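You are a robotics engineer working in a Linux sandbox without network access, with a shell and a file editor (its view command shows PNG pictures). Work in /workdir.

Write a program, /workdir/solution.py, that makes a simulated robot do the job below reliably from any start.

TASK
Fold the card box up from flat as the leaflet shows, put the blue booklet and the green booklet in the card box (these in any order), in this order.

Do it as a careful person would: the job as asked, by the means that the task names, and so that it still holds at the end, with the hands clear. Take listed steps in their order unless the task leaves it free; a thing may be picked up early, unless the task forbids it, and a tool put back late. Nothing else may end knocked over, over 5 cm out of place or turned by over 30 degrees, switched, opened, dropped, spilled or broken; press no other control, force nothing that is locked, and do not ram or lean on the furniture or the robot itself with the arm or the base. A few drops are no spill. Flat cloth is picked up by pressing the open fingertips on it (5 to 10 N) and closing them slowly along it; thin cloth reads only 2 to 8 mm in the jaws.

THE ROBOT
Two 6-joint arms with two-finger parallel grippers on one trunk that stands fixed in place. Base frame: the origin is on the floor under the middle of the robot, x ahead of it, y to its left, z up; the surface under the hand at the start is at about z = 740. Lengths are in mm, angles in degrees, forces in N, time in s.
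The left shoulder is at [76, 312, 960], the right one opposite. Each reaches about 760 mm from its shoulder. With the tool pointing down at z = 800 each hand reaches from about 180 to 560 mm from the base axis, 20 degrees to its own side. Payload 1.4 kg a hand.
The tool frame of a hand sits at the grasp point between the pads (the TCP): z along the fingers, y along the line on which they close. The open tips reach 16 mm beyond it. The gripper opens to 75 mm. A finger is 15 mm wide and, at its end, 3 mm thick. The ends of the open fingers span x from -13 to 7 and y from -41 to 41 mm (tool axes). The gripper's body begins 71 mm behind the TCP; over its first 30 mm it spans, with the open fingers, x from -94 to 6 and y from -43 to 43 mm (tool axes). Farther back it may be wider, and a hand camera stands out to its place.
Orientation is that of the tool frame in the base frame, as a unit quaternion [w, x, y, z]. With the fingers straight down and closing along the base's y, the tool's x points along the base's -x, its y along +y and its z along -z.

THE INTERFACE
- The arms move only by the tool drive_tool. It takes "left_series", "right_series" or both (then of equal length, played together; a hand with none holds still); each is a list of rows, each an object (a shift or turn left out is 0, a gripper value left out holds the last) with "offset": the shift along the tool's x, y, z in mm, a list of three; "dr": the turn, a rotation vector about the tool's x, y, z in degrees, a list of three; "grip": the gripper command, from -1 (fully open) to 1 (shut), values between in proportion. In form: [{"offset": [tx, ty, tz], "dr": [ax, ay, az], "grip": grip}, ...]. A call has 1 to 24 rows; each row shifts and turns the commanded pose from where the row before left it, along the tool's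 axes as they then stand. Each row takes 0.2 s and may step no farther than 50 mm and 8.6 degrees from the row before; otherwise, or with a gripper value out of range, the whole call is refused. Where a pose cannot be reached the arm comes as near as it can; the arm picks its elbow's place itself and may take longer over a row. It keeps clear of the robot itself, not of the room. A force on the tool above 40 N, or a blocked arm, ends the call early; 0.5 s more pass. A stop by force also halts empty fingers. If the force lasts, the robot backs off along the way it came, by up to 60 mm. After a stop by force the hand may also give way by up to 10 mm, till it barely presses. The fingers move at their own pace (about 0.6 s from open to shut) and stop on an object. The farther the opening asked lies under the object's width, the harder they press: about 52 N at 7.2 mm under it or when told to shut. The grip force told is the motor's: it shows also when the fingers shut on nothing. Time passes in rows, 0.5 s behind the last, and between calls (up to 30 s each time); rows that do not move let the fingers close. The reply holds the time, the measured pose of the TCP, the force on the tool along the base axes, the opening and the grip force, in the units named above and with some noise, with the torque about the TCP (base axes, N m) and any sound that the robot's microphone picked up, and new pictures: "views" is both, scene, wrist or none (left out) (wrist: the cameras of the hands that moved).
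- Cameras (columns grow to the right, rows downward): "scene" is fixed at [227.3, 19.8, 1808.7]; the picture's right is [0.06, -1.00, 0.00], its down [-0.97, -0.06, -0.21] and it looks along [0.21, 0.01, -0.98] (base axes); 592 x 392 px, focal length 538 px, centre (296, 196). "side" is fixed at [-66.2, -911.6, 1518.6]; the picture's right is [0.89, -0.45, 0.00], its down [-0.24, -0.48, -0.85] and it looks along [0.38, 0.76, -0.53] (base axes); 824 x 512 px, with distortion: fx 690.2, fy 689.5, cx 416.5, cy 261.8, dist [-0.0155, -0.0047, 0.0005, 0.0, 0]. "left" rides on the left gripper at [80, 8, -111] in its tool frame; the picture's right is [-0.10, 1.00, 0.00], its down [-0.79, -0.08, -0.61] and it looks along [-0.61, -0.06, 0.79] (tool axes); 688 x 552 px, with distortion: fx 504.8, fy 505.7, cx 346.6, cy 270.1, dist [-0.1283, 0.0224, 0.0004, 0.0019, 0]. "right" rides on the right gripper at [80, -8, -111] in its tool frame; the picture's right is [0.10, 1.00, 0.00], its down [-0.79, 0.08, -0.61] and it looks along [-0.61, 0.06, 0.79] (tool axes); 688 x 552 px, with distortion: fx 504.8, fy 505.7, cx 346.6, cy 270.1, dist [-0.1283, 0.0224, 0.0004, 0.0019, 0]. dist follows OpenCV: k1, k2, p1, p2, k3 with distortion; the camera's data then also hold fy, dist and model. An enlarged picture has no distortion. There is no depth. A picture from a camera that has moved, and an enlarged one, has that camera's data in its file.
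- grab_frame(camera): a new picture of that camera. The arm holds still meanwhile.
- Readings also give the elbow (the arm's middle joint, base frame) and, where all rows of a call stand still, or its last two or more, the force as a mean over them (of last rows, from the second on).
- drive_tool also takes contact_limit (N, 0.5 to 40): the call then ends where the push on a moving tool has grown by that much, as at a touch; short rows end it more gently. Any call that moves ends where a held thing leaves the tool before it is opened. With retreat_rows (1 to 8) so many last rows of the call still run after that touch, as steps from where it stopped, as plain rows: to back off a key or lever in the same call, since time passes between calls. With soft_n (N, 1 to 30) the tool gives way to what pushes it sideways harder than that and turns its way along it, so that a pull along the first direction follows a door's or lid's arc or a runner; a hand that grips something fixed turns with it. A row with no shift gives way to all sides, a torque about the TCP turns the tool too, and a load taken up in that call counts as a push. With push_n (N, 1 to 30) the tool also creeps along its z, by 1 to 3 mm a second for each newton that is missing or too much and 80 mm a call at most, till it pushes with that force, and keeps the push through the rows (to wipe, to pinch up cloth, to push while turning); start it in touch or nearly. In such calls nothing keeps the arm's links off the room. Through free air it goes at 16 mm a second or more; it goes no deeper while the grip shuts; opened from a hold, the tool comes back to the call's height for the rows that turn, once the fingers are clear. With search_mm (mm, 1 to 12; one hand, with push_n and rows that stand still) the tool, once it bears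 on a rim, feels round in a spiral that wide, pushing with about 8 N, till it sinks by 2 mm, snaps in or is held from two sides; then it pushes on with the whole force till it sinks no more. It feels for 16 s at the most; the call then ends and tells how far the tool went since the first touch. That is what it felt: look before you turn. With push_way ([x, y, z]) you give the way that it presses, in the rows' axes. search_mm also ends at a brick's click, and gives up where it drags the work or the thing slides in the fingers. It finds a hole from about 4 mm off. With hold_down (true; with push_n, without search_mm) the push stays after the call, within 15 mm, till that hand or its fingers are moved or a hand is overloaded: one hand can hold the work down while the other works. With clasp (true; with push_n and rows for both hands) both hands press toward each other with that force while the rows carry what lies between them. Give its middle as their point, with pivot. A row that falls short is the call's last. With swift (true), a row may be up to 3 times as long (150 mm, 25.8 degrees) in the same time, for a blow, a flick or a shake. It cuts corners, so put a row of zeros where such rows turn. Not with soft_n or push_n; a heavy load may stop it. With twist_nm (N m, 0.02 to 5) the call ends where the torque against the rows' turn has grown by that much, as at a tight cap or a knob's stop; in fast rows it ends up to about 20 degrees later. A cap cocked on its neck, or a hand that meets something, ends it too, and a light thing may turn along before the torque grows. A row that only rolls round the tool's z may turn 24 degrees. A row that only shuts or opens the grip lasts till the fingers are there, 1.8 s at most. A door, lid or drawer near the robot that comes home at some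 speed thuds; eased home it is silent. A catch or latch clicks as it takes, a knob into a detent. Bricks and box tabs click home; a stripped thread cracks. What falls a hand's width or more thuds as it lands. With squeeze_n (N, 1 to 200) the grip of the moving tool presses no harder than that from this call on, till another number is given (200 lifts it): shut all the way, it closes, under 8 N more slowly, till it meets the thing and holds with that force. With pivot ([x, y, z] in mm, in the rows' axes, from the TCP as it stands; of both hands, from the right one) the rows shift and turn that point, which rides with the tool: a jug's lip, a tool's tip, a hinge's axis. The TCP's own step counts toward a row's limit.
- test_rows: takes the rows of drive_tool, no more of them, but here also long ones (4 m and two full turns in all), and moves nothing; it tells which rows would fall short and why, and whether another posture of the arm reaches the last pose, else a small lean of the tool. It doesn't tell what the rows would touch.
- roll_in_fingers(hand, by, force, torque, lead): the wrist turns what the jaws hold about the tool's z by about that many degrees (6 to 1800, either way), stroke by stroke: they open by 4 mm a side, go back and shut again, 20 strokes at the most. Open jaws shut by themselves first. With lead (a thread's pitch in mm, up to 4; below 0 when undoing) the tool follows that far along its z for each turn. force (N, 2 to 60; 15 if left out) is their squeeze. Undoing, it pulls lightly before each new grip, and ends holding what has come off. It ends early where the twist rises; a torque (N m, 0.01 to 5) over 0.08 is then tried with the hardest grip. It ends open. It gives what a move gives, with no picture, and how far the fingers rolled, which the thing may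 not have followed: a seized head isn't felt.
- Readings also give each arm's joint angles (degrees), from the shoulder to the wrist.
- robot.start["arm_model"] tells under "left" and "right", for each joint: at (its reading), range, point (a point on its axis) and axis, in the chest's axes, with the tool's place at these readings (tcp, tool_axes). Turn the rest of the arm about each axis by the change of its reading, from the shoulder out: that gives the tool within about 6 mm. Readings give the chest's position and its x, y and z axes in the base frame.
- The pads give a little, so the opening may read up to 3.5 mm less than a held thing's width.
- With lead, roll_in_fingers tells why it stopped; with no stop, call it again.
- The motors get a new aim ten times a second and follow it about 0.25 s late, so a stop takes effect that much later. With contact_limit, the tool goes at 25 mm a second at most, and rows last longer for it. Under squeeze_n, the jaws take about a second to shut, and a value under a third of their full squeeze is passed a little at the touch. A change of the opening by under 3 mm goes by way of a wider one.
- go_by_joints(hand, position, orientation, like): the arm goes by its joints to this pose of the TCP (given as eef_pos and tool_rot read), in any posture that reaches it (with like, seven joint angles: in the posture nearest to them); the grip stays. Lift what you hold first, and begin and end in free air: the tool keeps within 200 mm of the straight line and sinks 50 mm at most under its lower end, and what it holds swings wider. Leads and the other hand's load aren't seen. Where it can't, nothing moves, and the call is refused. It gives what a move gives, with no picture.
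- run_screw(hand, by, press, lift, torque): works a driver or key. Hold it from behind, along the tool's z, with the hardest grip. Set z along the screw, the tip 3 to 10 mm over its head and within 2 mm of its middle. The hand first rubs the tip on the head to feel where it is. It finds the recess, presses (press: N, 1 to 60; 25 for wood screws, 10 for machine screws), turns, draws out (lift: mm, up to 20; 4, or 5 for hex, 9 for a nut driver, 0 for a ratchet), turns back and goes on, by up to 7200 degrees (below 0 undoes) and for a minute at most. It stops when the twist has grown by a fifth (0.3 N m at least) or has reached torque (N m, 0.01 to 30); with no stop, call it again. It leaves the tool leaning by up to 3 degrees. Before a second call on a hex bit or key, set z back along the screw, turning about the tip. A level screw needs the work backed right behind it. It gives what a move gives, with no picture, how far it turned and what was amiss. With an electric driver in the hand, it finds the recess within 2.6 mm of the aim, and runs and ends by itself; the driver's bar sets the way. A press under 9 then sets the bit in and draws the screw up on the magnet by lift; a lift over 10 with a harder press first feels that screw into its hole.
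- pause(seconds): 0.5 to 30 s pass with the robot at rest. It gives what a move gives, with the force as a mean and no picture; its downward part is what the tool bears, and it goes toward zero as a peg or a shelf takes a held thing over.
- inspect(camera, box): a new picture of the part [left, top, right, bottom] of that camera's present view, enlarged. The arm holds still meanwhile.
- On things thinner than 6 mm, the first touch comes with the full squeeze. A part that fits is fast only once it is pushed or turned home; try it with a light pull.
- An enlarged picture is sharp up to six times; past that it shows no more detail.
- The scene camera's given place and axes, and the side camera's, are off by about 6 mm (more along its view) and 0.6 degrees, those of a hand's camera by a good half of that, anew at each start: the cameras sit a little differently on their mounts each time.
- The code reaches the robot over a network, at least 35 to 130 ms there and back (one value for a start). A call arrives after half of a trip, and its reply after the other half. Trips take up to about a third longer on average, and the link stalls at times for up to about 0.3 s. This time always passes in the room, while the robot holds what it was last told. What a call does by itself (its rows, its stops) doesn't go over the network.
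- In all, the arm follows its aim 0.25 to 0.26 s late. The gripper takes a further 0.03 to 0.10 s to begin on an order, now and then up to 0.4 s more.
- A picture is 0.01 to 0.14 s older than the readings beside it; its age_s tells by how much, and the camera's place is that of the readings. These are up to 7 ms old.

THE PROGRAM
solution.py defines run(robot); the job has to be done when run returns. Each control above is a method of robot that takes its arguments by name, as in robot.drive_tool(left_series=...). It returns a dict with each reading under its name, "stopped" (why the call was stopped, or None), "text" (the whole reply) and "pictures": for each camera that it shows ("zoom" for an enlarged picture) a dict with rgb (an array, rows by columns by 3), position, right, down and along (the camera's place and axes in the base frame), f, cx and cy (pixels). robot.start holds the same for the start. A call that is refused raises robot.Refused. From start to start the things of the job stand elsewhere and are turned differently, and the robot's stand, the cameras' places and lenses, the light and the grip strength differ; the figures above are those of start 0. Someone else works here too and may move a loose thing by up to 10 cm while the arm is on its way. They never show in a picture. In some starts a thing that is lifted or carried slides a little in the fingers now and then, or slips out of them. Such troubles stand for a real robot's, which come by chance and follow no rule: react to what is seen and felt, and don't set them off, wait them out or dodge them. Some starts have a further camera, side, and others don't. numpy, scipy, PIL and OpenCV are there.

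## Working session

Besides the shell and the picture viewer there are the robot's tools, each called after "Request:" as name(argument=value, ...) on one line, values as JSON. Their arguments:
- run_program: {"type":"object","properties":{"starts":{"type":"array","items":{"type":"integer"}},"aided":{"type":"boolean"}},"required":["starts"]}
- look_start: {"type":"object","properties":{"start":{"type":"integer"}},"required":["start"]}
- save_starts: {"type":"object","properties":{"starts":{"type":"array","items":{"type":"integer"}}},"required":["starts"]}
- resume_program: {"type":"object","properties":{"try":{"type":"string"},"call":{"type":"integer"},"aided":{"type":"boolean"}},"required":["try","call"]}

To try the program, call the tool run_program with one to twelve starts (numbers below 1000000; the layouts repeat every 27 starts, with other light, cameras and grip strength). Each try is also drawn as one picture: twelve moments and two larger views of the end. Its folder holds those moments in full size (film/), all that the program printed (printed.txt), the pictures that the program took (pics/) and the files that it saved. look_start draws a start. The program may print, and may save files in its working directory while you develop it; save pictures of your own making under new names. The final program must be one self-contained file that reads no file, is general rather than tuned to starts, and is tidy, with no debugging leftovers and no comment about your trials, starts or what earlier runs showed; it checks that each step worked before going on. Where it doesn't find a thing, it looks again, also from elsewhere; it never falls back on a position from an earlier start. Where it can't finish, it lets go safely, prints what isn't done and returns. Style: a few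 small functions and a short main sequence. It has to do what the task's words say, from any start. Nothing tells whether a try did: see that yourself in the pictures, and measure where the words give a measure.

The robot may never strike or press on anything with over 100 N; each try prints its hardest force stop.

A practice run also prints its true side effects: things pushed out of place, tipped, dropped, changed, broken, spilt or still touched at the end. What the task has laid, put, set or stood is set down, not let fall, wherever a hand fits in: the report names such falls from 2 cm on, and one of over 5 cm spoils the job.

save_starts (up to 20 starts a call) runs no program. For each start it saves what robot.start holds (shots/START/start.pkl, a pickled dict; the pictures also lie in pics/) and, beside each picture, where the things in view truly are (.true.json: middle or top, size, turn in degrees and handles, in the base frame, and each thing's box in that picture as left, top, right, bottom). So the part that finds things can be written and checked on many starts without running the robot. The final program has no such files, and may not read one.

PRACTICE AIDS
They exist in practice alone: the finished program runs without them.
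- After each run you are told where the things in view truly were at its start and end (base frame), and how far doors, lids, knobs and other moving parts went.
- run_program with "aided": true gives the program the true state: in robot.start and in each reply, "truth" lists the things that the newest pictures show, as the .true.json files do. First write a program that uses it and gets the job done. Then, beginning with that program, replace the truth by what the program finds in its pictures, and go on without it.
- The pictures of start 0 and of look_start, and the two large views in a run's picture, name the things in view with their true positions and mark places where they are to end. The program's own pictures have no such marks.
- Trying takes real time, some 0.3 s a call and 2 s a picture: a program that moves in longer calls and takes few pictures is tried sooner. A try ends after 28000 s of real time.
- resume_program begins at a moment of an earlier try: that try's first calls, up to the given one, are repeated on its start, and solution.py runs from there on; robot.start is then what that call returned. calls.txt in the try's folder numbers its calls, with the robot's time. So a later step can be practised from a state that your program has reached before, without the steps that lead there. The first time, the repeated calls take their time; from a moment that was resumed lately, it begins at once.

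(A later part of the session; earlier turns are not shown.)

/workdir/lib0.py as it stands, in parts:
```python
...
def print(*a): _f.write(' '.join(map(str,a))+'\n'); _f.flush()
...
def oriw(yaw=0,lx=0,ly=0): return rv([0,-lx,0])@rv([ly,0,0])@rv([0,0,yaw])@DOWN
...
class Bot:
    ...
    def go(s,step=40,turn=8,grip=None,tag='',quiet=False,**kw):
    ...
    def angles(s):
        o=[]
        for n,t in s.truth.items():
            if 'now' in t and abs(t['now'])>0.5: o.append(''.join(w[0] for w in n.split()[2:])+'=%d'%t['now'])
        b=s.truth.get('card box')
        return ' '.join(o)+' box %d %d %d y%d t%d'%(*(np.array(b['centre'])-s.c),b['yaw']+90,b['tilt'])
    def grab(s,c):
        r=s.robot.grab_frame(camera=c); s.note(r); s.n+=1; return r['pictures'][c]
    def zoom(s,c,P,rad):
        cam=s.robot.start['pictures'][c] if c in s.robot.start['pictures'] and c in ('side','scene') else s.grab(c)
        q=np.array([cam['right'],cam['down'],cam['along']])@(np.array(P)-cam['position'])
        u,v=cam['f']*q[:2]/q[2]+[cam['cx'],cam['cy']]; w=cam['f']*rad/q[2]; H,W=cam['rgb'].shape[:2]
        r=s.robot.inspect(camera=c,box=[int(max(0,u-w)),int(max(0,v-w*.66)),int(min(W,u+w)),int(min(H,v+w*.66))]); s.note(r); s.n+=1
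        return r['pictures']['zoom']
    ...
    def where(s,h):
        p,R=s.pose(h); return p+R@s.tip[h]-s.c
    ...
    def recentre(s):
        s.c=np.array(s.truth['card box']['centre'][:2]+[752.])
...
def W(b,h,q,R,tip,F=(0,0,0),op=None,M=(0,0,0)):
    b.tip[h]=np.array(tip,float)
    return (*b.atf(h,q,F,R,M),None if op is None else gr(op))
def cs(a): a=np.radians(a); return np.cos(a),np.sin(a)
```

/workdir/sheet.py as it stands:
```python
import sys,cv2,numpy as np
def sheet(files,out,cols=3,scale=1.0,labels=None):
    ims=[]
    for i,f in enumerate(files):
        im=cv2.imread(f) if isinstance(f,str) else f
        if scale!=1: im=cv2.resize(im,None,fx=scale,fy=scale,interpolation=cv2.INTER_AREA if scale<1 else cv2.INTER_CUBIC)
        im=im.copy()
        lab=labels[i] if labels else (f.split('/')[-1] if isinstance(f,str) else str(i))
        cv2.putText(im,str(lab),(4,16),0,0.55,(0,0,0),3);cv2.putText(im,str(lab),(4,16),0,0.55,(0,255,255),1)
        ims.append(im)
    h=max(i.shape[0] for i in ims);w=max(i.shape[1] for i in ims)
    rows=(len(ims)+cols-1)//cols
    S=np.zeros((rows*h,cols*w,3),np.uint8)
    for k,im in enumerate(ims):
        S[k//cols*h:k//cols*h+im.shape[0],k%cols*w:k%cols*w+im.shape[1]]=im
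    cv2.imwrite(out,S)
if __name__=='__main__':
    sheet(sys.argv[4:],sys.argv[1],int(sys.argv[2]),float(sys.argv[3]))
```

```bash
cd /workdir; cat lib0.py; cat e18.py; cat last.sh
```

```text
import numpy as np, pickle, re
from scipy.spatial.transform import Rotation as Rot
np.set_printoptions(linewidth=200,formatter={'float':lambda x:'%g'%(round(x,1)+0)})
_f=open('log.txt','w')
def print(*a): _f.write(' '.join(map(str,a))+'\n'); _f.flush()
DOWN=np.diag([-1.,1,-1])
def rv(v): return Rot.from_rotvec(np.radians(v)).as_matrix()
def vec(R): return np.degrees(Rot.from_matrix(R).as_rotvec())
def ori(yaw=0,lx=0,ly=0): return rv([ly,-lx,0])@rv([0,0,yaw])@DOWN
def oriw(yaw=0,lx=0,ly=0): return rv([0,-lx,0])@rv([ly,0,0])@rv([0,0,yaw])@DOWN
def orie(yaw=0,lx=0,ly=0): return rv([ly,0,0])@rv([0,-lx,0])@rv([0,0,yaw])@DOWN
def gr(mm): return 1-mm/37.5
class Short(Exception): pass
def run(robot):
    try: main(robot)
    except Short: pass
class Bot:
    def __init__(s,robot):
        s.robot=robot; s.r=robot.start; s.n=0; s.truth={}; s.note(robot.start)
        s.cmd={h:s.pose(h) for h in ('left','right')}; s.tip={h:np.array([0,0,16.]) for h in s.cmd}; s.c=np.array(s.truth['card box']['centre'][:2]+[752.])
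    def note(s,r):
        if 'left_eef_pos' in r: s.r=r
        for t in r.get('truth',[]): s.truth[t['name']]=t
        for l in r['text'].split('\n'):
            if not re.match(r'taken|stops so far|time_s|(left|right)_|chest|stopped|\w+ joints allow|.*times; it has|truth',l) and l.strip():
                print('   NOTE',l[:200]); m=re.search(r'short by ([\d.]+) mm and ([\d.]+)',l)
                if m and (float(m[1])>8 or float(m[2])>5): raise Short
    def pose(s,h):
        w,x,y,z=s.r[h+'_tool_rot']; return np.array(s.r[h+'_eef_pos']),Rot.from_quat([x,y,z,w]).as_matrix()
    def rows(s,h,way,step=40,turn=8,grip=None):
        p,R=s.cmd[h]; out=[]
        for q,Q,*g in way:
            if g and g[0] is not None: grip=g[0]
            q=np.array(q,float); Q=R if Q is None else Q
            d=vec(R.T@Q); n=int(max(1,np.ceil(np.linalg.norm(q-p)/step),np.ceil(np.linalg.norm(d)/turn)))
            dp=(q-p)/n
            for i in range(n):
                row={'offset':(R.T@dp).tolist(),'dr':(d/n).tolist()}
                if grip is not None: row['grip']=grip
                p=p+dp; R=R@rv(d/n); out.append((row,(p,R)))
        return out
    def go(s,step=40,turn=8,grip=None,tag='',quiet=False,**kw):
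        ways={h:kw.pop(h) for h in ('left','right') if h in kw}
        S={h:s.rows(h,w if isinstance(w,list) else [w],step,turn,grip) for h,w in ways.items()}
        n=max(map(len,S.values())); c0=dict(s.cmd)
        for h in S: S[h]+=[({'offset':[0,0,0]},S[h][-1][1])]*(n-len(S[h]))
        for i in range(0,n,24):
            r=s.robot.drive_tool(**{h+'_series':[x[0] for x in S[h][i:i+24]] for h in S},**kw); s.note(r); s.n+=1
            for h in S: s.cmd[h]=S[h][i:i+24][-1][1]
            if r['stopped']:
                print('   STOP',r['stopped'][11:60]) if 'as was asked' not in r['stopped'] else 0
                k=int(re.search(r'row (\d+)',r['stopped']).group(1))-1+i
                for h in S:
                    a,A=S[h][k-1][1] if k else c0[h]; e=S[h][k][1][0]-a
                    t=np.clip((s.pose(h)[0]-a)@e/(e@e+1e-9),-5,1)
                    s.cmd[h]=(a+t*e,A) if 'on the row' in r['stopped'] else s.pose(h)
                break
        if not quiet:
            for h in S: s.show(h,tag)
        return r
    def show(s,h,tag=''):
        p,R=s.pose(h); q,Q=s.cmd[h]
        print(s.n,tag,h[0],(p+R@s.tip[h]-s.c).round(),'e',(p-q).round(),'F',np.array(s.r[h+'_contact_force']).round(),'op',round(s.r[h+'_opening']),[v for k,v in s.r.items() if 'sound' in k or 'heard' in k] or '',s.angles())
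    def angles(s):
        o=[]
        for n,t in s.truth.items():
            if 'now' in t and abs(t['now'])>0.5: o.append(''.join(w[0] for w in n.split()[2:])+'=%d'%t['now'])
        b=s.truth.get('card box')
        return ' '.join(o)+' box %d %d %d y%d t%d'%(*(np.array(b['centre'])-s.c),b['yaw']+90,b['tilt'])
    def grab(s,c):
        r=s.robot.grab_frame(camera=c); s.note(r); s.n+=1; return r['pictures'][c]
    def zoom(s,c,P,rad):
        cam=s.robot.start['pictures'][c] if c in s.robot.start['pictures'] and c in ('side','scene') else s.grab(c)
        q=np.array([cam['right'],cam['down'],cam['along']])@(np.array(P)-cam['position'])
        u,v=cam['f']*q[:2]/q[2]+[cam['cx'],cam['cy']]; w=cam['f']*rad/q[2]; H,W=cam['rgb'].shape[:2]
        r=s.robot.inspect(camera=c,box=[int(max(0,u-w)),int(max(0,v-w*.66)),int(min(W,u+w)),int(min(H,v+w*.66))]); s.note(r); s.n+=1
        return r['pictures']['zoom']
    def hold(s,h,n=8):
        R=s.cmd[h][1]
        r=s.robot.drive_tool(**{h+'_series':[{'offset':[0,0,0]}]*3},push_n=n,push_way=(R.T@[0,0,-1]).tolist(),hold_down=True); s.note(r); s.n+=1
        s.show(h,'hold')
    def touch(s,h,d=(0,0,-40),lim=5):
        return s.go(**{h:(s.cmd[h][0]+d,None)},contact_limit=lim,step=4,tag='touch')
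    def at(s,h,q,R=None):
        R=s.cmd[h][1] if R is None else R
        return s.c+q-R@s.tip[h],R
    def to(s,h,*qs,R=None,**kw):
        return s.go(**{h:[s.at(h,np.array(q,float),R) for q in qs]},**kw)
    def where(s,h):
        p,R=s.pose(h); return p+R@s.tip[h]-s.c
    def push(s,h,d,n,way=(0,0,-1),step=8,tag='push',**kw):
        R=s.cmd[h][1]; way=np.array(way,float); way/=np.linalg.norm(way)
        r=s.go(**{h:[s.cmd[h]]*2+[(s.cmd[h][0]+d,None)]},push_n=n,push_way=(R.T@way).tolist(),step=step,tag=tag,**kw)
        if 'chest axes' in r['text'] and r['text'].split('chest axes')[1].count('\n'): print('   ',r['text'].split('chest axes')[1].split('\n',1)[1][:200])
        return r
    def recentre(s):
        s.c=np.array(s.truth['card box']['centre'][:2]+[752.])
    def atf(s,h,q,F=(0,0,0),R=None,M=(0,0,0)):
        if not hasattr(s,'arm'): s.arm={k:Arm(ARM[k]) for k in s.cmd}
        R=s.nom[h] if R is None else R; s.nom[h]=R
        p,R=s.at(h,np.array(q,float),R)
        return s.arm[h].loaded(p,R,np.array(F,float),np.cross(R@s.tip[h]/1e3,F)+M)
    nom={}
    def tof(s,h,q,F=(0,0,0),R=None,M=(0,0,0),**kw):
        return s.go(**{h:s.atf(h,q,F,R,M)},**kw)
ARM={'left': {'at': [-36.76, 4.89, 0.0, 91.1, 83.58, 90.56, -36.42], 'range': [[-148.0, 173.0], [-88.0, 118.0], [0.0, 0.0], [2.0, 175.0], [-88.0, 88.0], [2.0, 178.0], [-118.0, 118.0]], 'point': [[60.0, 300.0, -40.9], [76.0, 311.9, 0.0], [76.0, 311.9, 0.0], [94.1, 325.4, 263.0], [294.3, 475.0, 297.1], [326.4, 499.0, 223.4], [294.8, 475.8, 187.8]], 'axis': [[0.0, 0.0, -1.0], [-0.5984, 0.8012, 0.0], [0.0, 0.0, 0.0], [-0.5984, 0.8012, 0.0], [-0.5984, 0.8012, 0.0], [0.8012, 0.5984, 0.0075], [-0.0001, -0.0123, 0.9999]], 'slides': [False, False, False, False, False, False, False], 'tcp': [250.8, 477.1, 56.8], 'tool_axes':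 [[-1.0, -0.0059, -0.0002], [-0.0059, 0.9999, 0.0123], [0.0001, 0.0123, -0.9999]]}, 'right': {'at': [31.43, 16.24, 0.0, 89.53, 74.4, 90.2, 31.22], 'range': [[-148.0, 173.0], [-88.0, 118.0], [0.0, 0.0], [2.0, 175.0], [-88.0, 88.0], [2.0, 178.0], [-118.0, 118.0]], 'point': [[60.0, -300.0, -40.9], [77.1, -289.6, 0.0], [77.1, -289.6, 0.0], [140.1, -251.0, 253.5], [355.2, -119.6, 244.6], [388.7, -99.1, 170.5], [355.0, -119.9, 135.3]], 'axis': [[0.0, 0.0, 1.0], [-0.5214, 0.8533, 0.0], [0.0, 0.0, 0.0], [-0.5214, 0.8533, 0.0], [-0.5214, 0.8533, 0.0], [-0.8533, -0.5214, 0.0029], [-0.0006, -0.0045, -1.0]], 'slides': [False, False, False, False, False, False, False], 'tcp': [310.9, -120.6, 4.4], 'tool_axes': [[-1.0, -0.0037, 0.0007], [-0.0037, 1.0, -0.0045], [-0.0006, -0.0045, -1.0]]}}
class Arm:
    K=np.array([80,80,80,10,10,10.])
    def __init__(s,m):
        J=[0,1,3,4,5,6]; s.a=np.array(m['axis'])[J]; s.a/=np.linalg.norm(s.a,axis=1)[:,None]
        s.p=np.array(m['point'])[J]+[0,0,960]; s.at=np.array(m['at'])[J]; s.rg=np.array(m['range'])[J]
        s.tcp=np.array(m['tcp'])+[0,0,960]; s.R=Rot.from_matrix(np.array(m['tool_axes']).T).as_matrix(); s.q=np.array([30,50,90,40,90,0.])
    def fk(s,q):
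        R=np.eye(3); t=np.zeros(3); A=[];P=[]
        for a,p,d in zip(s.a,s.p,q-s.at):
            A.append(R@a); P.append(R@p+t); r=rv(a*d); t=R@(p-r@p)+t; R=R@r
        p=R@s.tcp+t; A=np.array(A)
        return p,R@s.R,np.c_[np.cross(A,p-P)/1e3,A].T
    def ik(s,p,R):
        q=np.array([30,50,90,40,90,0.]); W=np.array([1,1,1,.2,.2,.2])
        for i in range(40):
            a,A,J=s.fk(q); e=np.r_[(p-a)/1e3,np.radians(vec(R@A.T))]*W; J=J*W[:,None]
            if np.linalg.norm(e)<1e-4: break
            d=np.degrees(np.linalg.solve(J.T@J+1e-4*np.eye(6),J.T@e)); q=np.clip(q+d/max(1,abs(d).max()/20),*s.rg.T)
        return q,1e3*np.linalg.norm(e)
    def loaded(s,p,R,F,M):
        q,e=s.ik(p,R); a,A,J=s.fk(q); b,B,_=s.fk(q+np.degrees(J.T@np.r_[F,M]/s.K))
        return p+b-a,B@A.T@R

def W(b,h,q,R,tip,F=(0,0,0),op=None,M=(0,0,0)):
    b.tip[h]=np.array(tip,float)
    return (*b.atf(h,q,F,R,M),None if op is None else gr(op))
def cs(a): a=np.radians(a); return np.cos(a),np.sin(a)
def main(robot):
    b=Bot(robot); c=b.c
    L=lambda *a,**k: W(b,'left',*a,**k); Rr=lambda *a,**k: W(b,'right',*a,**k)
    RL=oriw(-90,5,-30); T=[5,0,16]; YA=30; Y=5
    b.go(right=([300,-250,880],oriw(90,4,3)),quiet=True)
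    b.go(left=L([85,YA,80],RL,T,op=0),quiet=True)
    b.go(left=L([85,YA,15],RL,T),quiet=True); b.go(left=[L([85,YA,3],RL,T),L([85,YA,3],RL,T,F=[0,0,-17])],step=5)
    def ff(t,N,T): c,s=cs(t); return np.array([N*c+T*s,0,-N*s+T*c])
    def test(name,op,a0,a1,ly,N):
        b.recentre(); P=[5,op/2 if op else -3,16]; R0=oriw(90,a0,ly)
        b.go(right=[Rr([-128,Y,40],R0,P,op=op),Rr([-125,Y,12],R0,P)],quiet=True); b.go(right=Rr([-122,Y,0],R0,P,F=[0,0,-1.5]),step=4,quiet=True)
        z0=b.where('right')[2]
        b.go(right=Rr([-110,Y,z0],R0,P,F=[N,0,-1.5]),step=5,quiet=True); x0=b.where('right')[0]+110
        def edge(t): c,s=cs(t); return np.array([61.5-171*c+x0,Y,171*s+z0])
        o=[]
        for t in (8,16,23):
            b.go(right=Rr(edge(t),oriw(90,a0+(a1-a0)*t/23,ly),P,F=ff(t,N,.5+t/17)),step=12,quiet=True)
            o.append('%d/%d F%s z%d'%(b.truth['card box back wall']['now'],b.truth['card box front wall']['now'],np.round(b.r['right_contact_force'])[[0,2]],b.where('right')[2]))
        print(name,op,a0,a1,ly,N,'x0 %d z0 %d'%(x0,z0),*o,b.angles(),sep=' | ')
        b.go(right=Rr(edge(23)+[-30,0,0],None,P),step=15,quiet=True)
    for N in (4,6,8): test('pad',75,5,5,30,N)
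    for N in (4,6): test('pad',75,5,25,30,N)
    for N in (4,6): test('shut',0,0,0,30,N)
    for N in (4,6): test('shut',0,-10,15,30,N)
    for N in (4,6): test('shut',0,10,35,30,N)
    test('pad',75,20,40,30,6)
#!/bin/bash
# usage: last.sh [cols scale]  -> prints log, makes sheet of pics
d=$(ls -d runs/* | tail -1); echo $d; cut -c1-220 $d/log.txt; tail -5 $d/printed.txt
f=$(ls $d/pics/*.png | grep -v /000_ | sort); [ -n "$f" ] && python3 sheet.py view/a.png ${1:-4} ${2:-0.6} $f
```

View /workdir/start0/pics/000_side.png

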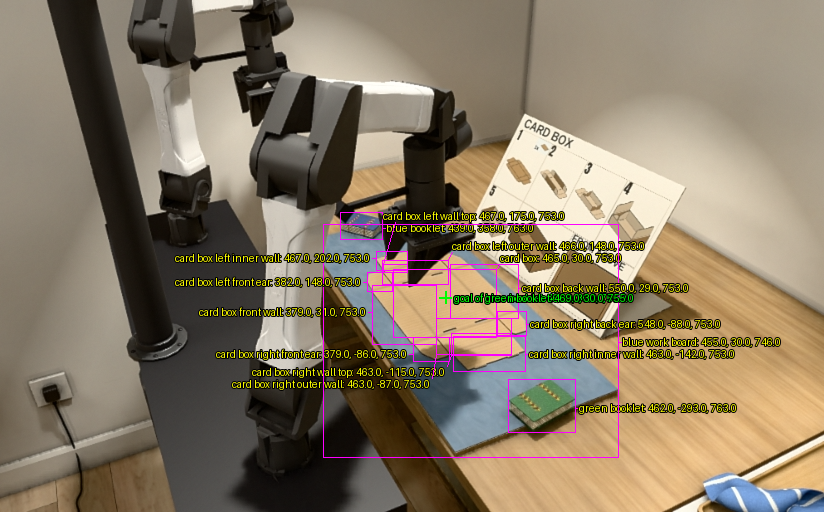

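```bash
cd /workdir; cat fit0.py; cat rect.py; cat runs/027*/log.txt; ls runs; ls runs/027*; cat shots/0/pics/*scene*.true.json | head -c 2500
```

```text
import numpy as np,cv2,pickle,sys
from scipy.spatial.transform import Rotation as Rot
from scipy.optimize import least_squares
from scipy.ndimage import map_coordinates
from rect import project,load
np.set_printoptions(precision=1,suppress=True,linewidth=200)
Q=[(109.7,0),(109.7,90.1),(107.2,90.1),(105.5,122),(92,147),(69.3,147),(65,143),(63,141.3),(59,141.3),(56,194),(45,194),(43,197.3),(23,197.3),(21,194),(0,194)]
def outline():
    q=np.array(Q,float); h=np.r_[q,q[::-1][1:]*[-1,1]]; o=np.r_[h,-h[1:]]
    polys=[o]+[np.array([(19.5,84.4),(19.5,89.2),(45.6,89.2),(45.6,84.4),(19.5,84.4)])[::sx*sy]*[sx,sy] for sx in(1,-1) for sy in (1,-1)]
    P=[];N=[]
    for o in polys:
        for a,b in zip(o[:-1],o[1:]):
            L=np.linalg.norm(b-a)
            if L<4.5: continue
            t=(b-a)/L
            for s in np.linspace(2,L-2,int(L/3)): P.append(a+t*s);N.append([t[1],-t[0]])
    return np.array(P),np.array(N)
OP,ON=outline()
def moved(c,x,pv):
    d=dict(c); R=Rot.from_rotvec(np.radians(x[3:])).as_matrix()
    d['position']=R@(c['position']-pv)+pv+x[:3]
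    for k in('right','down','along'): d[k]=R@c[k]
    return d
def fit(c,ctr,yaw,pv,draw=None,prior=(8,8,8,4,4,4)):
    im=cv2.GaussianBlur(c['rgb'].astype(np.float32),(0,0),1.0); s=(im[...,0]-im[...,2])/(im.sum(2)+10); v=im.max(2)
    Rz=Rot.from_euler('z',yaw,degrees=True).as_matrix()
    N=np.c_[ON,0*ON[:,0]]@Rz.T; P=np.c_[OP,0*OP[:,0]]@Rz.T+[ctr[0],ctr[1],755]
    x=np.zeros(6)
    for rng in (70,50,30,16,8,5,4):
        d=moved(c,x,pv); PP=P.copy(); PP[((d['position']-P)*N).sum(1)>0,2]=752.2
        uv=project(d,PP); T=np.cross(N,[0,0,1]); t=project(d,PP+T)-uv; n=np.c_[t[:,1],-t[:,0]]; n/=np.linalg.norm(n,axis=1)[:,None]
        n*=np.sign((n*(project(d,PP+N)-uv)).sum(1))[:,None]
        k=np.arange(-rng,rng+.1,.5); S=uv[:,None]+n[:,None]*k[None,:,None]
        pr=map_coordinates(s,[S[...,1],S[...,0]],order=1,cval=np.nan); vv=map_coordinates(v,[S[...,1],S[...,0]],order=1,cval=0)
        g=np.nan_to_num(pr[:,:-6]-pr[:,6:])*(pr[:,6:]<0.03)*(pr[:,:-6]>0.03)*(vv[:,:-6]>25)
        j=g.argmax(1); q=(PP-d['position']); ok=(g.max(1)>0.1)&(q@d['along']>0.6*np.linalg.norm(q,axis=1))
        tg=uv+n*k[j+3][:,None]
        f=lambda x: np.r_[((project(moved(c,x,pv),PP[ok])-tg[ok])*n[ok]).sum(1)/max(1,rng/6),x/prior]
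        x=least_squares(f,x,loss='cauchy').x
    res=f(x)[:-6]
    if draw is not None:
        o=c['rgb'][:,:,::-1].copy()
        for a,k in zip(project(moved(c,x,pv),PP),ok):
            if abs(a).max()<2000: cv2.circle(o,tuple(a.round().astype(int)),1,(0,255,0) if k else (0,0,255),-1)
        draw.append(o)
    return x,ok.sum(),np.median(abs(res))
if __name__=='__main__':
    from sheet import sheet
    D=[]
    for h,pic,r,cmd in pickle.load(open('runs/004_start2/log.pkl','rb')):
        x,n,e=fit(pic,(416,17.6),0.3,np.array(r[h+'_eef_pos']),D); print(h,r[h+'_eef_pos'],x,n,round(e,2))
    sheet(D,'view/a.png',5,0.55)
    import json
    for i in range(0,27,2):
        s=pickle.load(open(f'shots/{i}/start.pkl','rb')); t=json.load(open(f'shots/{i}/pics/000_scene.true.json'))['things'][0]
        for h in('left','right'):
            x,n,e=fit(s['pictures'][h],t['centre'],t['yaw']+90,np.array(s[h+'_eef_pos']))
            if n>100: print(i,h,x,n,round(e,2))
import json,cv2,numpy as np
def load(p):
    c=json.load(open(p+'.json')); c={k:(np.array(v) if isinstance(v,list) else v) for k,v in c.items()}
    c['rgb']=cv2.imread(p+'.png')[:,:,::-1].copy(); return c
def project(c,P):
    R=np.array([c['right'],c['down'],c['along']]); q=(np.asarray(P,float)-c['position'])@R.T
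    x,y=q[...,0]/q[...,2],q[...,1]/q[...,2]
    if 'dist' in c:
        k1,k2,p1,p2,k3=c['dist']; r=x*x+y*y; g=1+k1*r+k2*r*r+k3*r**3
        x,y=x*g+2*p1*x*y+p2*(r+2*x*x),y*g+p1*(r+2*y*y)+2*p2*x*y
    return np.stack([c['f']*x+c['cx'],c.get('fy',c['f'])*y+c['cy']],-1)
def top(c,cx,cy,z,hx,hy,s):
    X,Y=np.meshgrid(np.arange(hx,-hx,-1/s)+cx,np.arange(hy,-hy,-1/s)+cy,indexing='ij')
    uv=project(c,np.stack([X,Y,np.full_like(X,z)],-1)).astype(np.float32)
    return cv2.remap(c['rgb'],uv[...,0],uv[...,1],cv2.INTER_CUBIC)
4  l [82 31 1] e [56 -38 63] F [0 0 18] op 0   box 0 0 2 y0 t0
   NOTE right hand out of reach, approached as far as the arm can: row 2 (row 2: the arm would meet the other arm; short by 9.0 mm and 0.0 degrees)
003_start0
004_start2
005_start2
006_start2
007_start2
008_start2
009_start2
010_start2
011_start2
012_start2
013_start2
014_start2
015_start0
016_start0
017_start0
018_start2
019_start2
020_start2
021_start2
022_start2
023_start2
024_start2
025_start2
026_start2
027_start2
calls.txt
film
film.png
log.txt
pics
printed.txt
solution.py
{"time_s": 0.0, "things": [{"name": "card box", "centre": [465.0, 30.0, 753.0], "size": [186.0, 123.0, 3.0], "yaw": -91.0, "tilt": 0, "foot_top_z": [752.0, 755.0], "box": [242, 157, 339, 225]}, {"name": "blue booklet", "centre": [439.0, 358.0, 763.0], "size": [56.0, 86.0, 22.0], "yaw": 36.0, "tilt": 0, "foot_top_z": [752.0, 774.0], "box": [96, 168, 151, 216]}, {"name": "card box inside", "top": [469.0, 30.0, 755.0], "size": [142.0, 96.0], "yaw": -91.0}, {"name": "green booklet", "centre": [462.0, -293.0, 763.0], "size": [56.0, 86.0, 22.0], "yaw": -82.0, "tilt": 0, "foot_top_z": [752.0, 774.0], "box": [438, 178, 473, 222]}, {"name": "card box right front ear", "centre": [379.0, -86.0, 753.0], "handles": [[383.0, -108.0,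 753.0]], "moves": "turns", "axis": [-1.0, 0.01, 0.0], "pivot": [377.0, -59.0, 753.0], "now": 0.0, "shut_open": [90.0, 0.0], "box": [333, 226, 363, 248]}, {"name": "card box right wall top", "centre": [463.0, -115.0, 753.0], "moves": "turns", "axis": [-1.0, 0.01, 0.0], "pivot": [463.0, -111.0, 753.0], "now": 0.0, "shut_open": [90.0, 0.0]}, {"name": "card box right inner wall", "centre": [463.0, -142.0, 753.0], "handles": [[463.0, -157.0, 753.0]], "moves": "turns", "axis": [-1.0, 0.01, 0.0], "pivot": [463.0, -118.0, 753.0], "now": 0.0, "shut_open": [90.0, 0.0]}, {"name": "card box right outer wall", "centre": [463.0, -87.0, 753.0], "moves": "turns", "axis": [-1.0, 0.01, 0.0], "pivot": [464.0, -63.0, 753.0], "now": 0.0, "shut_open": [90.0, 0.0], "box": [336, 164, 362, 226]}, {"name": "card box front wall", "centre": [379.0, 31.0, 753.0], "moves": "turns", "axis": [0.01, 1.0, 0.0], "pivot": [403.0, 31.0, 753.0], "now": 0.0, "shut_open": [90.0, 0.0], "box": [241, 218, 335, 249]}, {"name": "blue work board", "centre": [455.0, 30.0, 746.0], "size": [680.0, 300.0, 12.0], "yaw": -91.0, "tilt": 0, "foot_top_z": [740.0, 752.0], "box": [110, 113, 461, 282]}, {"name": "card box right back ear", "centre": [548.0, -88.0, 753.0], "handles": [[543.0, -110.0, 753.0]], "moves": "turns", "axis": [-1.0, 0.01, 0.0], "pivot": [550.0, -61.0, 753.0], "now": 0.0, "shut_open": [90.0, 0.0], "box": [338, 142, 367, 164]}, {"name": "card box left front ear", "centre": [382.0, 148.0, 753.0], "handles": [[386.0, 171.0, 753.0]], "moves": "turns", "axis": [1.0, -0.01, 0.0], "pivot": [380.0, 121.0, 753.0], "now": 0.0, "shut_open": [90.0, 0.0], "box": [213, 217, 243, 241]}, {"name": "card box back wall", "centre": [550.0, 29.0, 753.0], "moves": "turns", "axis": [-0.01, -1.0, 0.
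```

```bash
cd /workdir; cat > e18.py <<'E'
def main(robot):
    b=Bot(robot); c=b.c
    L=lambda *a,**k: W(b,'left',*a,**k); Rr=lambda *a,**k: W(b,'right',*a,**k)
    RL=oriw(-90,5,-30); T=[5,0,16]; YA=45; Y=-5
    b.go(right=([300,-250,880],oriw(90,4,3)),quiet=True)
    b.go(left=L([88,YA,80],RL,T,op=0),quiet=True)
    b.go(left=L([88,YA,15],RL,T),quiet=True); b.go(left=[L([88,YA,3],RL,T),L([88,YA,3],RL,T,F=[0,0,-15])],step=5)
    def ff(t,N,T): c,s=cs(t); return np.array([N*c+T*s,0,-N*s+T*c])
    def test(name,op,a0,a1,ly,N):
        b.recentre(); P=[5,op/2 if op else -3,16]; R0=oriw(90,a0,ly)
        b.go(right=[Rr([-128,Y,40],R0,P,op=op),Rr([-125,Y,12],R0,P)],quiet=True); b.go(right=Rr([-122,Y,0],R0,P,F=[0,0,-1.5]),step=4,quiet=True)
        z0=b.where('right')[2]
        b.go(right=Rr([-110,Y,z0],R0,P,F=[N,0,-1.5]),step=5,quiet=True); x0=b.where('right')[0]+110
        def edge(t): c,s=cs(t); return np.array([61.5-171*c+x0,Y,171*s+z0])
        o=[]
        for ts in ((5,10,15,20,24),(24,)):
            b.go(right=[Rr(edge(t),oriw(90,a0+(a1-a0)*t/24,ly),P,F=ff(t,N,.5+t/17)) for t in ts],step=20,quiet=True)
            o.append('%d/%d F%s z%d'%(b.truth['card box back wall']['now'],b.truth['card box front wall']['now'],np.round(b.r['right_contact_force'])[[0,2]],b.where('right')[2]))
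        print(name,op,a0,a1,ly,N,'x0 %d z0 %d'%(x0,z0),*o,b.angles(),sep=' | ')
        b.go(right=Rr(edge(24)+[-30,0,0],None,P),step=15,quiet=True)
    for N in (4,6,8): test('pad',75,5,5,30,N)
    for N in (4,6): test('pad',75,5,25,30,N)
    for N in (4,6): test('shut',0,0,0,30,N)
    for N in (4,6): test('shut',0,-10,15,30,N)
    for N in (4,6): test('shut',0,10,35,30,N)
    test('pad',75,20,40,30,6)
E
cat lib0.py e18.py > solution.py
```

```text
(no output)
```

Request:
run_program(starts=[2], aided=true)

```text
start 2: the program crashed; ended at 20 s after 9 calls; force stops 0; side effects: order box back is still touched; picture: runs/028_start2/film.png
truly, at the start (base frame, mm): card box middle [416.0, 18.0, 753.0], turned -90.0 degrees; blue booklet middle [472.0, 320.0, 763.0], turned -59.0 degrees; card box inside top [420.0, 18.0, 755.0], turned -90.0 degrees; green booklet middle [397.0, -329.0, 762.0], turned 54.0 degrees; card box right front ear middle [332.0, -100.0, 753.0], turned to 0.0 degrees (shut 90.0, open 0.0); card box left front ear middle [331.0, 134.0, 753.0], turned to 0.0 degrees (shut 90.0, open 0.0); card box right outer wall middle [417.0, -100.0, 753.0], turned to 0.0 degrees (shut 90.0, open 0.0); card box right wall top middle [417.0, -127.0, 753.0], turned to 0.0 degrees (shut 90.0, open 0.0); card box front wall middle [330.0, 17.0, 753.0], turned to -0.0 degrees (shut 90.0, open 0.0); card box left outer wall middle [415.0, 135.0, 753.0], turned to 0.0 degrees (shut 90.0, open 0.0); card box left wall top middle [415.0, 163.0, 753.0], turned to 0.0 degrees (shut 90.0, open 0.0); card box right inner wall middle [417.0, -154.0, 753.0], turned to 0.0 degrees (shut 90.0, open 0.0); card box left inner wall middle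 [415.0, 189.0, 753.0], turned to 0.0 degrees (shut 90.0, open 0.0); blue work board middle [406.0, 18.0, 746.0], turned -90.0 degrees; card box right back ear middle [501.0, -99.0, 753.0], turned to 0.0 degrees (shut 90.0, open 0.0); card box left back ear middle [500.0, 135.0, 753.0], turned to 0.0 degrees (shut 90.0, open 0.0)
truly, at the end (base frame, mm): card box middle [417.0, 17.0, 755.0], turned -89.0 degrees; blue booklet middle [472.0, 320.0, 763.0], turned -59.0 degrees; card box inside top [422.0, 17.0, 756.0], turned -89.0 degrees; green booklet middle [397.0, -329.0, 762.0], turned 54.0 degrees; card box back wall middle [503.0, 18.0, 753.0], turned to 1.5 degrees (shut 90.0, open 0.0); card box left back ear middle [499.0, 135.0, 754.0], turned to 0.2 degrees (shut 90.0, open 0.0); blue work board middle [406.0, 18.0, 746.0], turned -90.0 degrees; card box front wall middle [332.0, 15.0, 758.0], turned to 0.6 degrees (shut 90.0, open 0.0); card box left outer wall middle [415.0, 134.0, 755.0], turned to 0.5 degrees (shut 90.0, open 0.0); card box left wall top middle [415.0, 161.0, 755.0], turned to -0.0 degrees (shut 90.0, open 0.0); card box left inner wall middle [414.0, 188.0, 756.0], turned to -0.0 degrees (shut 90.0, open 0.0); card box right outer wall middle [420.0, -101.0, 755.0], turned to 0.1 degrees (shut 90.0, open 0.0); card box right front ear middle [336.0, -102.0, 758.0], turned to -0.0 degrees (shut 90.0, open 0.0); card box left front ear middle [331.0, 132.0, 758.0], turned to 0.0 degrees (shut 90.0, open 0.0); card box right back ear middle [504.0, -99.0, 754.0], turned to 0.1 degrees (shut 90.0, open 0.0); card box right wall top middle [420.0, -128.0, 755.0], turned to -0.0 degrees (shut 90.0, open 0.0)
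truly, parts that move: card box right front ear turns from 90 (shut) to 0 (open) degrees: 0 at the start, 0 to 0 on the way, -0 at the end; card box left front ear turns from 90 (shut) to 0 (open) degrees: 0 at the start, 0 to 0 on the way, 0 at the end; card box right outer wall turns from 90 (shut) to 0 (open) degrees: 0 at the start, 0 to 0.1 on the way, 0.1 at the end; card box right wall top turns from 90 (shut) to 0 (open) degrees: 0 at the start, 0 to 0 on the way, -0 at the end; card box front wall turns from 90 (shut) to 0 (open) degrees: -0 at the start, -0 to 0.6 on the way, 0.6 at the end; card box left outer wall turns from 90 (shut) to 0 (open) degrees: 0 at the start, 0 to 0.5 on the way, 0.5 at the end; card box left wall top turns from 90 (shut) to 0 (open) degrees: 0 at the start, 0 to 0 on the way, -0 at the end; card box right inner wall turns from 90 (shut) to 0 (open) degrees: 0 at the start, 0 to 0 on the way, -0 at the end
Traceback (most recent call last):
  File "solution.py", line 15, in run
    try: main(robot)
         ~~~~^^^^^^^
  File "solution.py", line 154, in main
    for N in (4,6,8): test('pad',75,5,5,30,N)
                      ~~~~^^^^^^^^^^^^^^^^^^^
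  File "solution.py", line 152, in test
    print(name,op,a0,a1,ly,N,'x0 %d z0 %d'%(x0,z0),*o,b.angles(),sep=' | ')
    ~~~~~^^^^^^^^^^^^^^^^^^^^^^^^^^^^^^^^^^^^^^^^^^^^^^^^^^^^^^^^^^^^^^^^^^
TypeError: print() got an unexpected keyword argument 'sep'
```

```bash
cd /workdir; ./last.sh
```

```text
runs/028_start2
4  l [86 47 2] e [49 -31 56] F [-1 0 15] op 0   box 0 0 2 y0 t0
                      ~~~~^^^^^^^^^^^^^^^^^^^
  File "solution.py", line 152, in test
    print(name,op,a0,a1,ly,N,'x0 %d z0 %d'%(x0,z0),*o,b.angles(),sep=' | ')
    ~~~~~^^^^^^^^^^^^^^^^^^^^^^^^^^^^^^^^^^^^^^^^^^^^^^^^^^^^^^^^^^^^^^^^^^
TypeError: print() got an unexpected keyword argument 'sep'
```

```bash
cd /workdir; sed -i "s/def print(\*a): _f.write(' '.join/def print(*a,sep=' '): _f.write(sep.join/" lib0.py; cat lib0.py e18.py > solution.py
```

```text
(no output)
```

Request:
run_program(starts=[2], aided=true)

```text
start 2: the program ran to its end; ended at 128 s after 76 calls; force stops 0; side effects: order box back is still touched; picture: runs/029_start2/film.png
truly, at the start (base frame, mm): card box middle [416.0, 18.0, 753.0], turned -90.0 degrees; blue booklet middle [472.0, 320.0, 763.0], turned -59.0 degrees; card box inside top [420.0, 18.0, 755.0], turned -90.0 degrees; green booklet middle [397.0, -329.0, 762.0], turned 54.0 degrees; card box right front ear middle [332.0, -100.0, 753.0], turned to 0.0 degrees (shut 90.0, open 0.0); card box left front ear middle [331.0, 134.0, 753.0], turned to 0.0 degrees (shut 90.0, open 0.0); card box right outer wall middle [417.0, -100.0, 753.0], turned to 0.0 degrees (shut 90.0, open 0.0); card box right wall top middle [417.0, -127.0, 753.0], turned to 0.0 degrees (shut 90.0, open 0.0); card box front wall middle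 [330.0, 17.0, 753.0], turned to -0.0 degrees (shut 90.0, open 0.0); card box left outer wall middle [415.0, 135.0, 753.0], turned to 0.0 degrees (shut 90.0, open 0.0); card box left wall top middle [415.0, 163.0, 753.0], turned to 0.0 degrees (shut 90.0, open 0.0); card box right inner wall middle [417.0, -154.0, 753.0], turned to 0.0 degrees (shut 90.0, open 0.0); card box left inner wall middle [415.0, 189.0, 753.0], turned to 0.0 degrees (shut 90.0, open 0.0); blue work board middle [406.0, 18.0, 746.0], turned -90.0 degrees; card box right back ear middle [501.0, -99.0, 753.0], turned to 0.0 degrees (shut 90.0, open 0.0); card box left back ear middle [500.0, 135.0, 753.0], turned to 0.0 degrees (shut 90.0, open 0.0)
truly, at the end (base frame, mm): card box middle [441.0, 8.0, 768.0], turned -80.0 degrees; blue booklet middle [472.0, 320.0, 763.0], turned -59.0 degrees; card box inside top [445.0, 9.0, 769.0], turned -80.0 degrees; green booklet middle [397.0, -330.0, 762.0], turned 54.0 degrees; card box back wall middle [523.0, 23.0, 754.0], turned to 13.4 degrees (shut 90.0, open 0.0); card box left back ear middle [501.0, 138.0, 754.0], turned to 0.6 degrees (shut 90.0, open 0.0); card box front wall middle [359.0, -7.0, 789.0], turned to 1.3 degrees (shut 90.0, open 0.0); card box left outer wall middle [420.0, 124.0, 768.0], turned to 1.2 degrees (shut 90.0, open 0.0); blue work board middle [406.0, 18.0, 746.0], turned -90.0 degrees; card box left wall top middle [415.0, 151.0, 769.0], turned to -0.0 degrees (shut 90.0, open 0.0); card box left front ear middle [339.0, 108.0, 788.0], turned to 0.0 degrees (shut 90.0, open 0.0); card box right front ear middle [381.0, -122.0, 788.0], turned to -0.0 degrees (shut 90.0, open 0.0); card box left inner wall middle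 [410.0, 177.0, 769.0], turned to -0.0 degrees (shut 90.0, open 0.0); card box right back ear middle [543.0, -92.0, 754.0], turned to 0.1 degrees (shut 90.0, open 0.0); card box right outer wall middle [462.0, -108.0, 768.0], turned to 0.5 degrees (shut 90.0, open 0.0); card box right wall top middle [467.0, -135.0, 769.0], turned to -0.0 degrees (shut 90.0, open 0.0)
truly, parts that move: card box right front ear turns from 90 (shut) to 0 (open) degrees: 0 at the start, 0 to 0 on the way, -0 at the end; card box left front ear turns from 90 (shut) to 0 (open) degrees: 0 at the start, 0 to 0 on the way, 0 at the end; card box right outer wall turns from 90 (shut) to 0 (open) degrees: 0 at the start, 0 to 0.9 on the way, 0.5 at the end; card box right wall top turns from 90 (shut) to 0 (open) degrees: 0 at the start, 0 to 0 on the way, -0 at the end; card box front wall turns from 90 (shut) to 0 (open) degrees: -0 at the start, -0 to 4 on the way, 1.3 at the end; card box left outer wall turns from 90 (shut) to 0 (open) degrees: 0 at the start, 0 to 1.5 on the way, 1.2 at the end; card box left wall top turns from 90 (shut) to 0 (open) degrees: 0 at the start, 0 to 0 on the way, -0 at the end; card box right inner wall turns from 90 (shut) to 0 (open) degrees: 0 at the start, 0 to 0 on the way, -0 at the end
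```

```bash
cd /workdir; ./last.sh
```

```text
runs/029_start2
4  l [86 46 2] e [49 -31 56] F [-3 0 16] op 0   box 0 0 2 y0 t0
pad | 75 | 5 | 5 | 30 | 4 | x0 2 z0 1 | 20/4 F[-5 -1] z66 | 2/0 F[-1 -1] z68 | fw=0 low=0 bw=2 box 1 -1 4 y1 t2
pad | 75 | 5 | 5 | 30 | 6 | x0 5 z0 1 | 22/3 F[-6 0] z64 | 22/3 F[-5 0] z64 | fw=3 low=0 bw=22 box 9 -2 26 y2 t23
pad | 75 | 5 | 5 | 30 | 8 | x0 7 z0 1 | 24/3 F[-7 0] z66 | 24/3 F[-6 0] z66 | fw=3 low=0 bw=24 box 14 -2 27 y5 t25
pad | 75 | 5 | 25 | 30 | 4 | x0 3 z0 1 | 28/3 F[0 -1] z73 | 28/3 F[-2 1] z73 | fw=3 low=0 bw=28 box 8 1 32 y5 t29
pad | 75 | 5 | 25 | 30 | 6 | x0 5 z0 0 | 31/3 F[-2 0] z77 | 31/3 F[-1 0] z77 | fw=3 low=1 bw=31 box 11 1 34 y6 t32
shut | 0 | 0 | 0 | 30 | 4 | x0 0 z0 0 | 31/2 F[-3 -2] z71 | 31/2 F[-2 -1] z71 | row=0 fw=2 low=1 lbe=0 bw=31 box 9 1 34 y6 t32
shut | 0 | 0 | 0 | 30 | 6 | x0 3 z0 0 | 32/3 F[-4 0] z70 | 32/3 F[-4 0] z70 | row=0 fw=3 low=1 lbe=0 bw=32 box 13 0 35 y7 t33
shut | 0 | -10 | 15 | 30 | 4 | x0 -6 z0 0 | 30/2 F[0 -2] z78 | 30/2 F[0 -1] z78 | row=0 fw=2 low=1 lbe=0 bw=30 box 9 0 34 y8 t31
shut | 0 | -10 | 15 | 30 | 6 | x0 -3 z0 0 | 34/3 F[2 -3] z81 | 34/3 F[1 -2] z81 | row=0 fw=3 low=1 lbe=0 bw=34 box 14 0 38 y10 t35
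shut | 0 | 10 | 35 | 30 | 4 | x0 5 z0 0 | 32/2 F[-2 0] z79 | 32/2 F[1 -1] z79 | row=0 fw=2 low=1 lbe=0 bw=32 box 9 2 35 y10 t33
shut | 0 | 10 | 35 | 30 | 6 | x0 6 z0 0 | 33/2 F[1 -3] z82 | 33/2 F[1 -1] z81 | row=0 fw=2 low=1 lbe=0 bw=33 box 11 1 36 y10 t34
pad | 75 | 20 | 40 | 30 | 6 | x0 23 z0 0 | 38/3 F[1 -2] z80 | 38/3 F[1 -2] z80 | row=0 fw=3 low=1 lbe=0 bw=38 box 13 2 41 y10 t39
```

```bash
cd /workdir
cat e17.py
```

```text
def main(robot):
    b=Bot(robot); c=b.c
    L=lambda *a,**k: W(b,'left',*a,**k); Rr=lambda *a,**k: W(b,'right',*a,**k)
    RL=oriw(-90,5,-35); T=[5,0,16]; YA=45; Y=-10
    b.go(right=([300,-250,880],oriw(90,4,10)),quiet=True)
    b.go(left=L([85,YA,80],RL,T,op=0),quiet=True)
    b.go(left=L([85,YA,15],RL,T),quiet=True); b.go(left=[L([85,YA,3],RL,T),L([85,YA,3],RL,T,F=[0,0,-13])],step=5)
    R0=oriw(90,4,10); P=[5,37.5,16]
    b.go(right=[Rr([-125,Y,60],R0,P),Rr([-125,Y,14],R0,P)],quiet=True); b.go(right=Rr([-122,Y,0],R0,P,F=[0,0,-1.5]),step=4,tag='down')
    z0=b.where('right')[2]
    b.go(right=Rr([-110,Y,z0],R0,P,F=[5,0,-1.5]),step=4,tag='in'); x0=b.where('right')[0]+110
    def edge(t): c,s=cs(t); return np.array([61.5-171*c+x0,Y,171*s+z0])
    def ff(t,N,T): c,s=cs(t); return np.array([N*c+T*s,0,-N*s+T*c])
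    b.go(right=Rr(edge(8),R0,P,F=ff(8,5,1)),step=12,tag='lift')
    b.go(right=Rr(edge(9),oriw(90,12,38),P,F=ff(9,4,1)),turn=6,tag='roll')
    b.go(right=Rr(edge(15),oriw(90,25,38),[3,37.5,12],F=ff(15,4,1.5)),turn=6,step=10,tag='lean')
    b.grab('right')
    b.go(right=Rr(edge(30),oriw(90,25,38),[0,37.5,5],F=ff(30,3,2)),step=10,tag='30')
    b.go(right=Rr(edge(48),oriw(90,25,38),[-5,37.5,-5],F=ff(48,2,2)),step=10,tag='48')
    b.go(right=[Rr(edge(48),oriw(90,28,38),[-10,g/2+1.5,-10],F=ff(48,1,2),op=g) for g in (60,45,30,15,0,0,0)],step=10,tag='shut')
    b.grab('right'); b.zoom('side',b.c+[0,0,60],220)
    b.go(left=[L([85,YA,10],RL,T),L([100,YA+60,90],RL,T)],step=15,tag='off')
    def wall(a,beta):
        # wall at absolute angle a, base raised at its front by beta
        c,s=cs(beta); h=np.array([61.5-123*c,Y,123*s+1.5]); c,s=cs(a)
        return Rr(h+48*np.array([-c,0,s]),oriw(90,90-a,38),[-10,0,-10],F=[0,0,-2.5] if a>60 else [0,0,0])
    b.go(right=[wall(65,35),wall(70,20),wall(80,5),wall(90,0)],step=10,turn=5,tag='down')
    b.go(right=[wall(100,0),wall(115,0)],step=10,turn=5,tag='over'); print(b.r['right_moment'])
    b.grab('right'); b.zoom('side',b.c+[0,0,60],220)
    b.go(right=[wall(100,0),wall(90,0)],step=10,turn=5,tag='back')
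```

View /workdir/runs/029_start2/film.png

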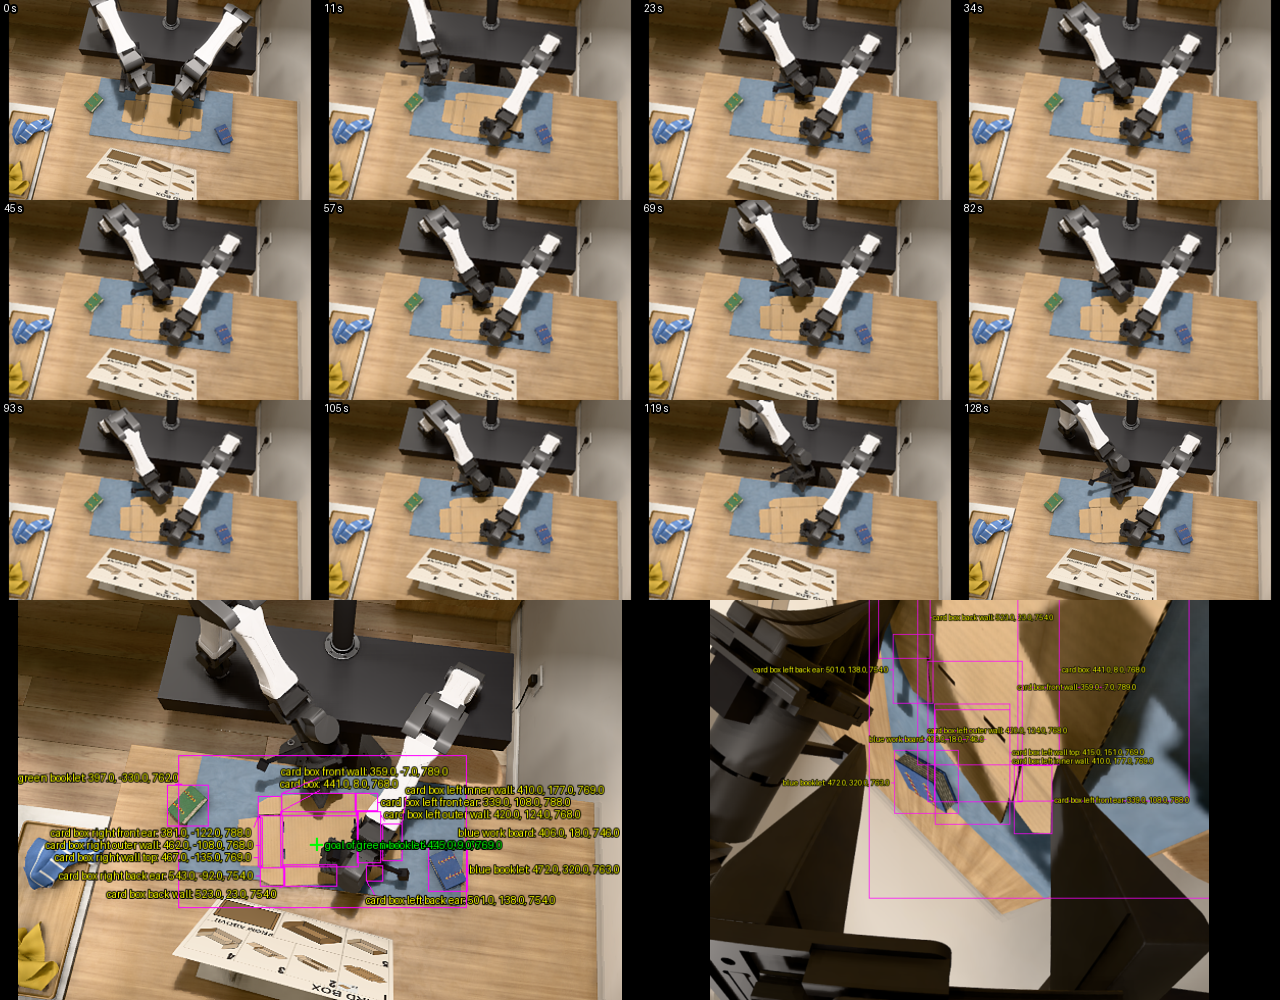

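```bash
cd /workdir
cat > e19.py <<'E'
def walls(b):
    L=lambda *a,**k: W(b,'left',*a,**k); Rr=lambda *a,**k: W(b,'right',*a,**k)
    RL=oriw(-90,0,-30); T=[5,0,16]; YA=45; Y=-5; ly=30
    b.go(right=([300,-250,880],oriw(90,4,3)),quiet=True)
    b.go(left=L([92,YA,80],RL,T,op=0),quiet=True)
    b.go(left=L([92,YA,15],RL,T),quiet=True); b.go(left=[L([92,YA,3],RL,T),L([92,YA,3],RL,T,F=[0,0,-15])],step=5)
    def ff(t,N,T): c,s=cs(t); return np.array([N*c+T*s,0,-N*s+T*c])
    P=[5,37.5,16]; R0=oriw(90,5,ly)
    b.go(right=[Rr([-128,Y,40],R0,P,op=75),Rr([-125,Y,12],R0,P)],quiet=True); b.go(right=Rr([-122,Y,0],R0,P,F=[0,0,-1.5]),step=4,quiet=True)
    z0=b.where('right')[2]
    b.go(right=Rr([-110,Y,z0],R0,P,F=[6,0,-1.5]),step=5); x0=b.where('right')[0]+110
    def pad(t,a,D,N):
        c,s=cs(t); ca,sa=cs(a)
        return Rr([61.5-171*c+x0+D*sa,Y,171*s+z0-D*ca],oriw(90,a,ly),P,F=ff(t,N,min(1.8,.5+t/17)))
    b.go(right=[pad(t,5+t*20/24,0,6) for t in (5,10,15,20,24)],step=20,tag='24')
    b.go(right=[pad(30,28,8,3),pad(35,32,20,1),pad(38,35,32,0)],step=15,tag='deep')
    def wall(t,g,F=(0,0,0),op=None,B=61.5,up=0,M=0):
        c,s=cs(t); cg,sg=cs(g)
        return Rr([B+x0-123*c-16*cg,Y,z0+1.4+123*s+16*sg+up],oriw(90,90-g,ly),[5,0,16],F=F,op=op,M=(0,M,0))
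    b.go(right=[wall(50,55,op=g) for g in (60,40,20,0,0,0,0)],tag='shut')
    b.grab('right')
    b.go(right=[wall(58,68),wall(66,82,F=[4,0,-9])],step=12,tag='66')
    b.zoom('side',b.c+[0,0,80],230)
    b.go(left=[L([95,YA,12],RL,T),L([115,YA+40,60],RL,T),L([60,300,160],RL,T)],step=25,tag='off')
    b.go(right=[wall(78,98,F=[2,0,-11]),wall(90,108,F=[0,0,-11])],step=12,tag='90')
    b.go(right=[wall(100,110,F=[0,0,-11]),wall(111,111,F=[2,0,-11])],step=12,tag='111')
    b.zoom('side',b.c+[0,0,80],230)
    b.go(right=[wall(100,100,F=[0,0,-4]),wall(87,87)],step=12,tag='87')
    b.go(right=[wall(70,72),wall(55,62),wall(40,62),wall(20,65),wall(0,75,F=[0,0,-3])],step=15,tag='down')
    b.go(right=[wall(0,95,F=[0,0,-5],M=.3),wall(0,111,F=[0,0,-5],M=.3)],step=12,tag='over')
    b.zoom('side',b.c+[0,0,60],230)
    b.go(right=[wall(0,87,F=[0,0,-3])],step=12,tag='back')
    b.grab('right')
def main(robot):
    b=Bot(robot); walls(b)
E
cat lib0.py e19.py > solution.py
```

```text
(no output)
```

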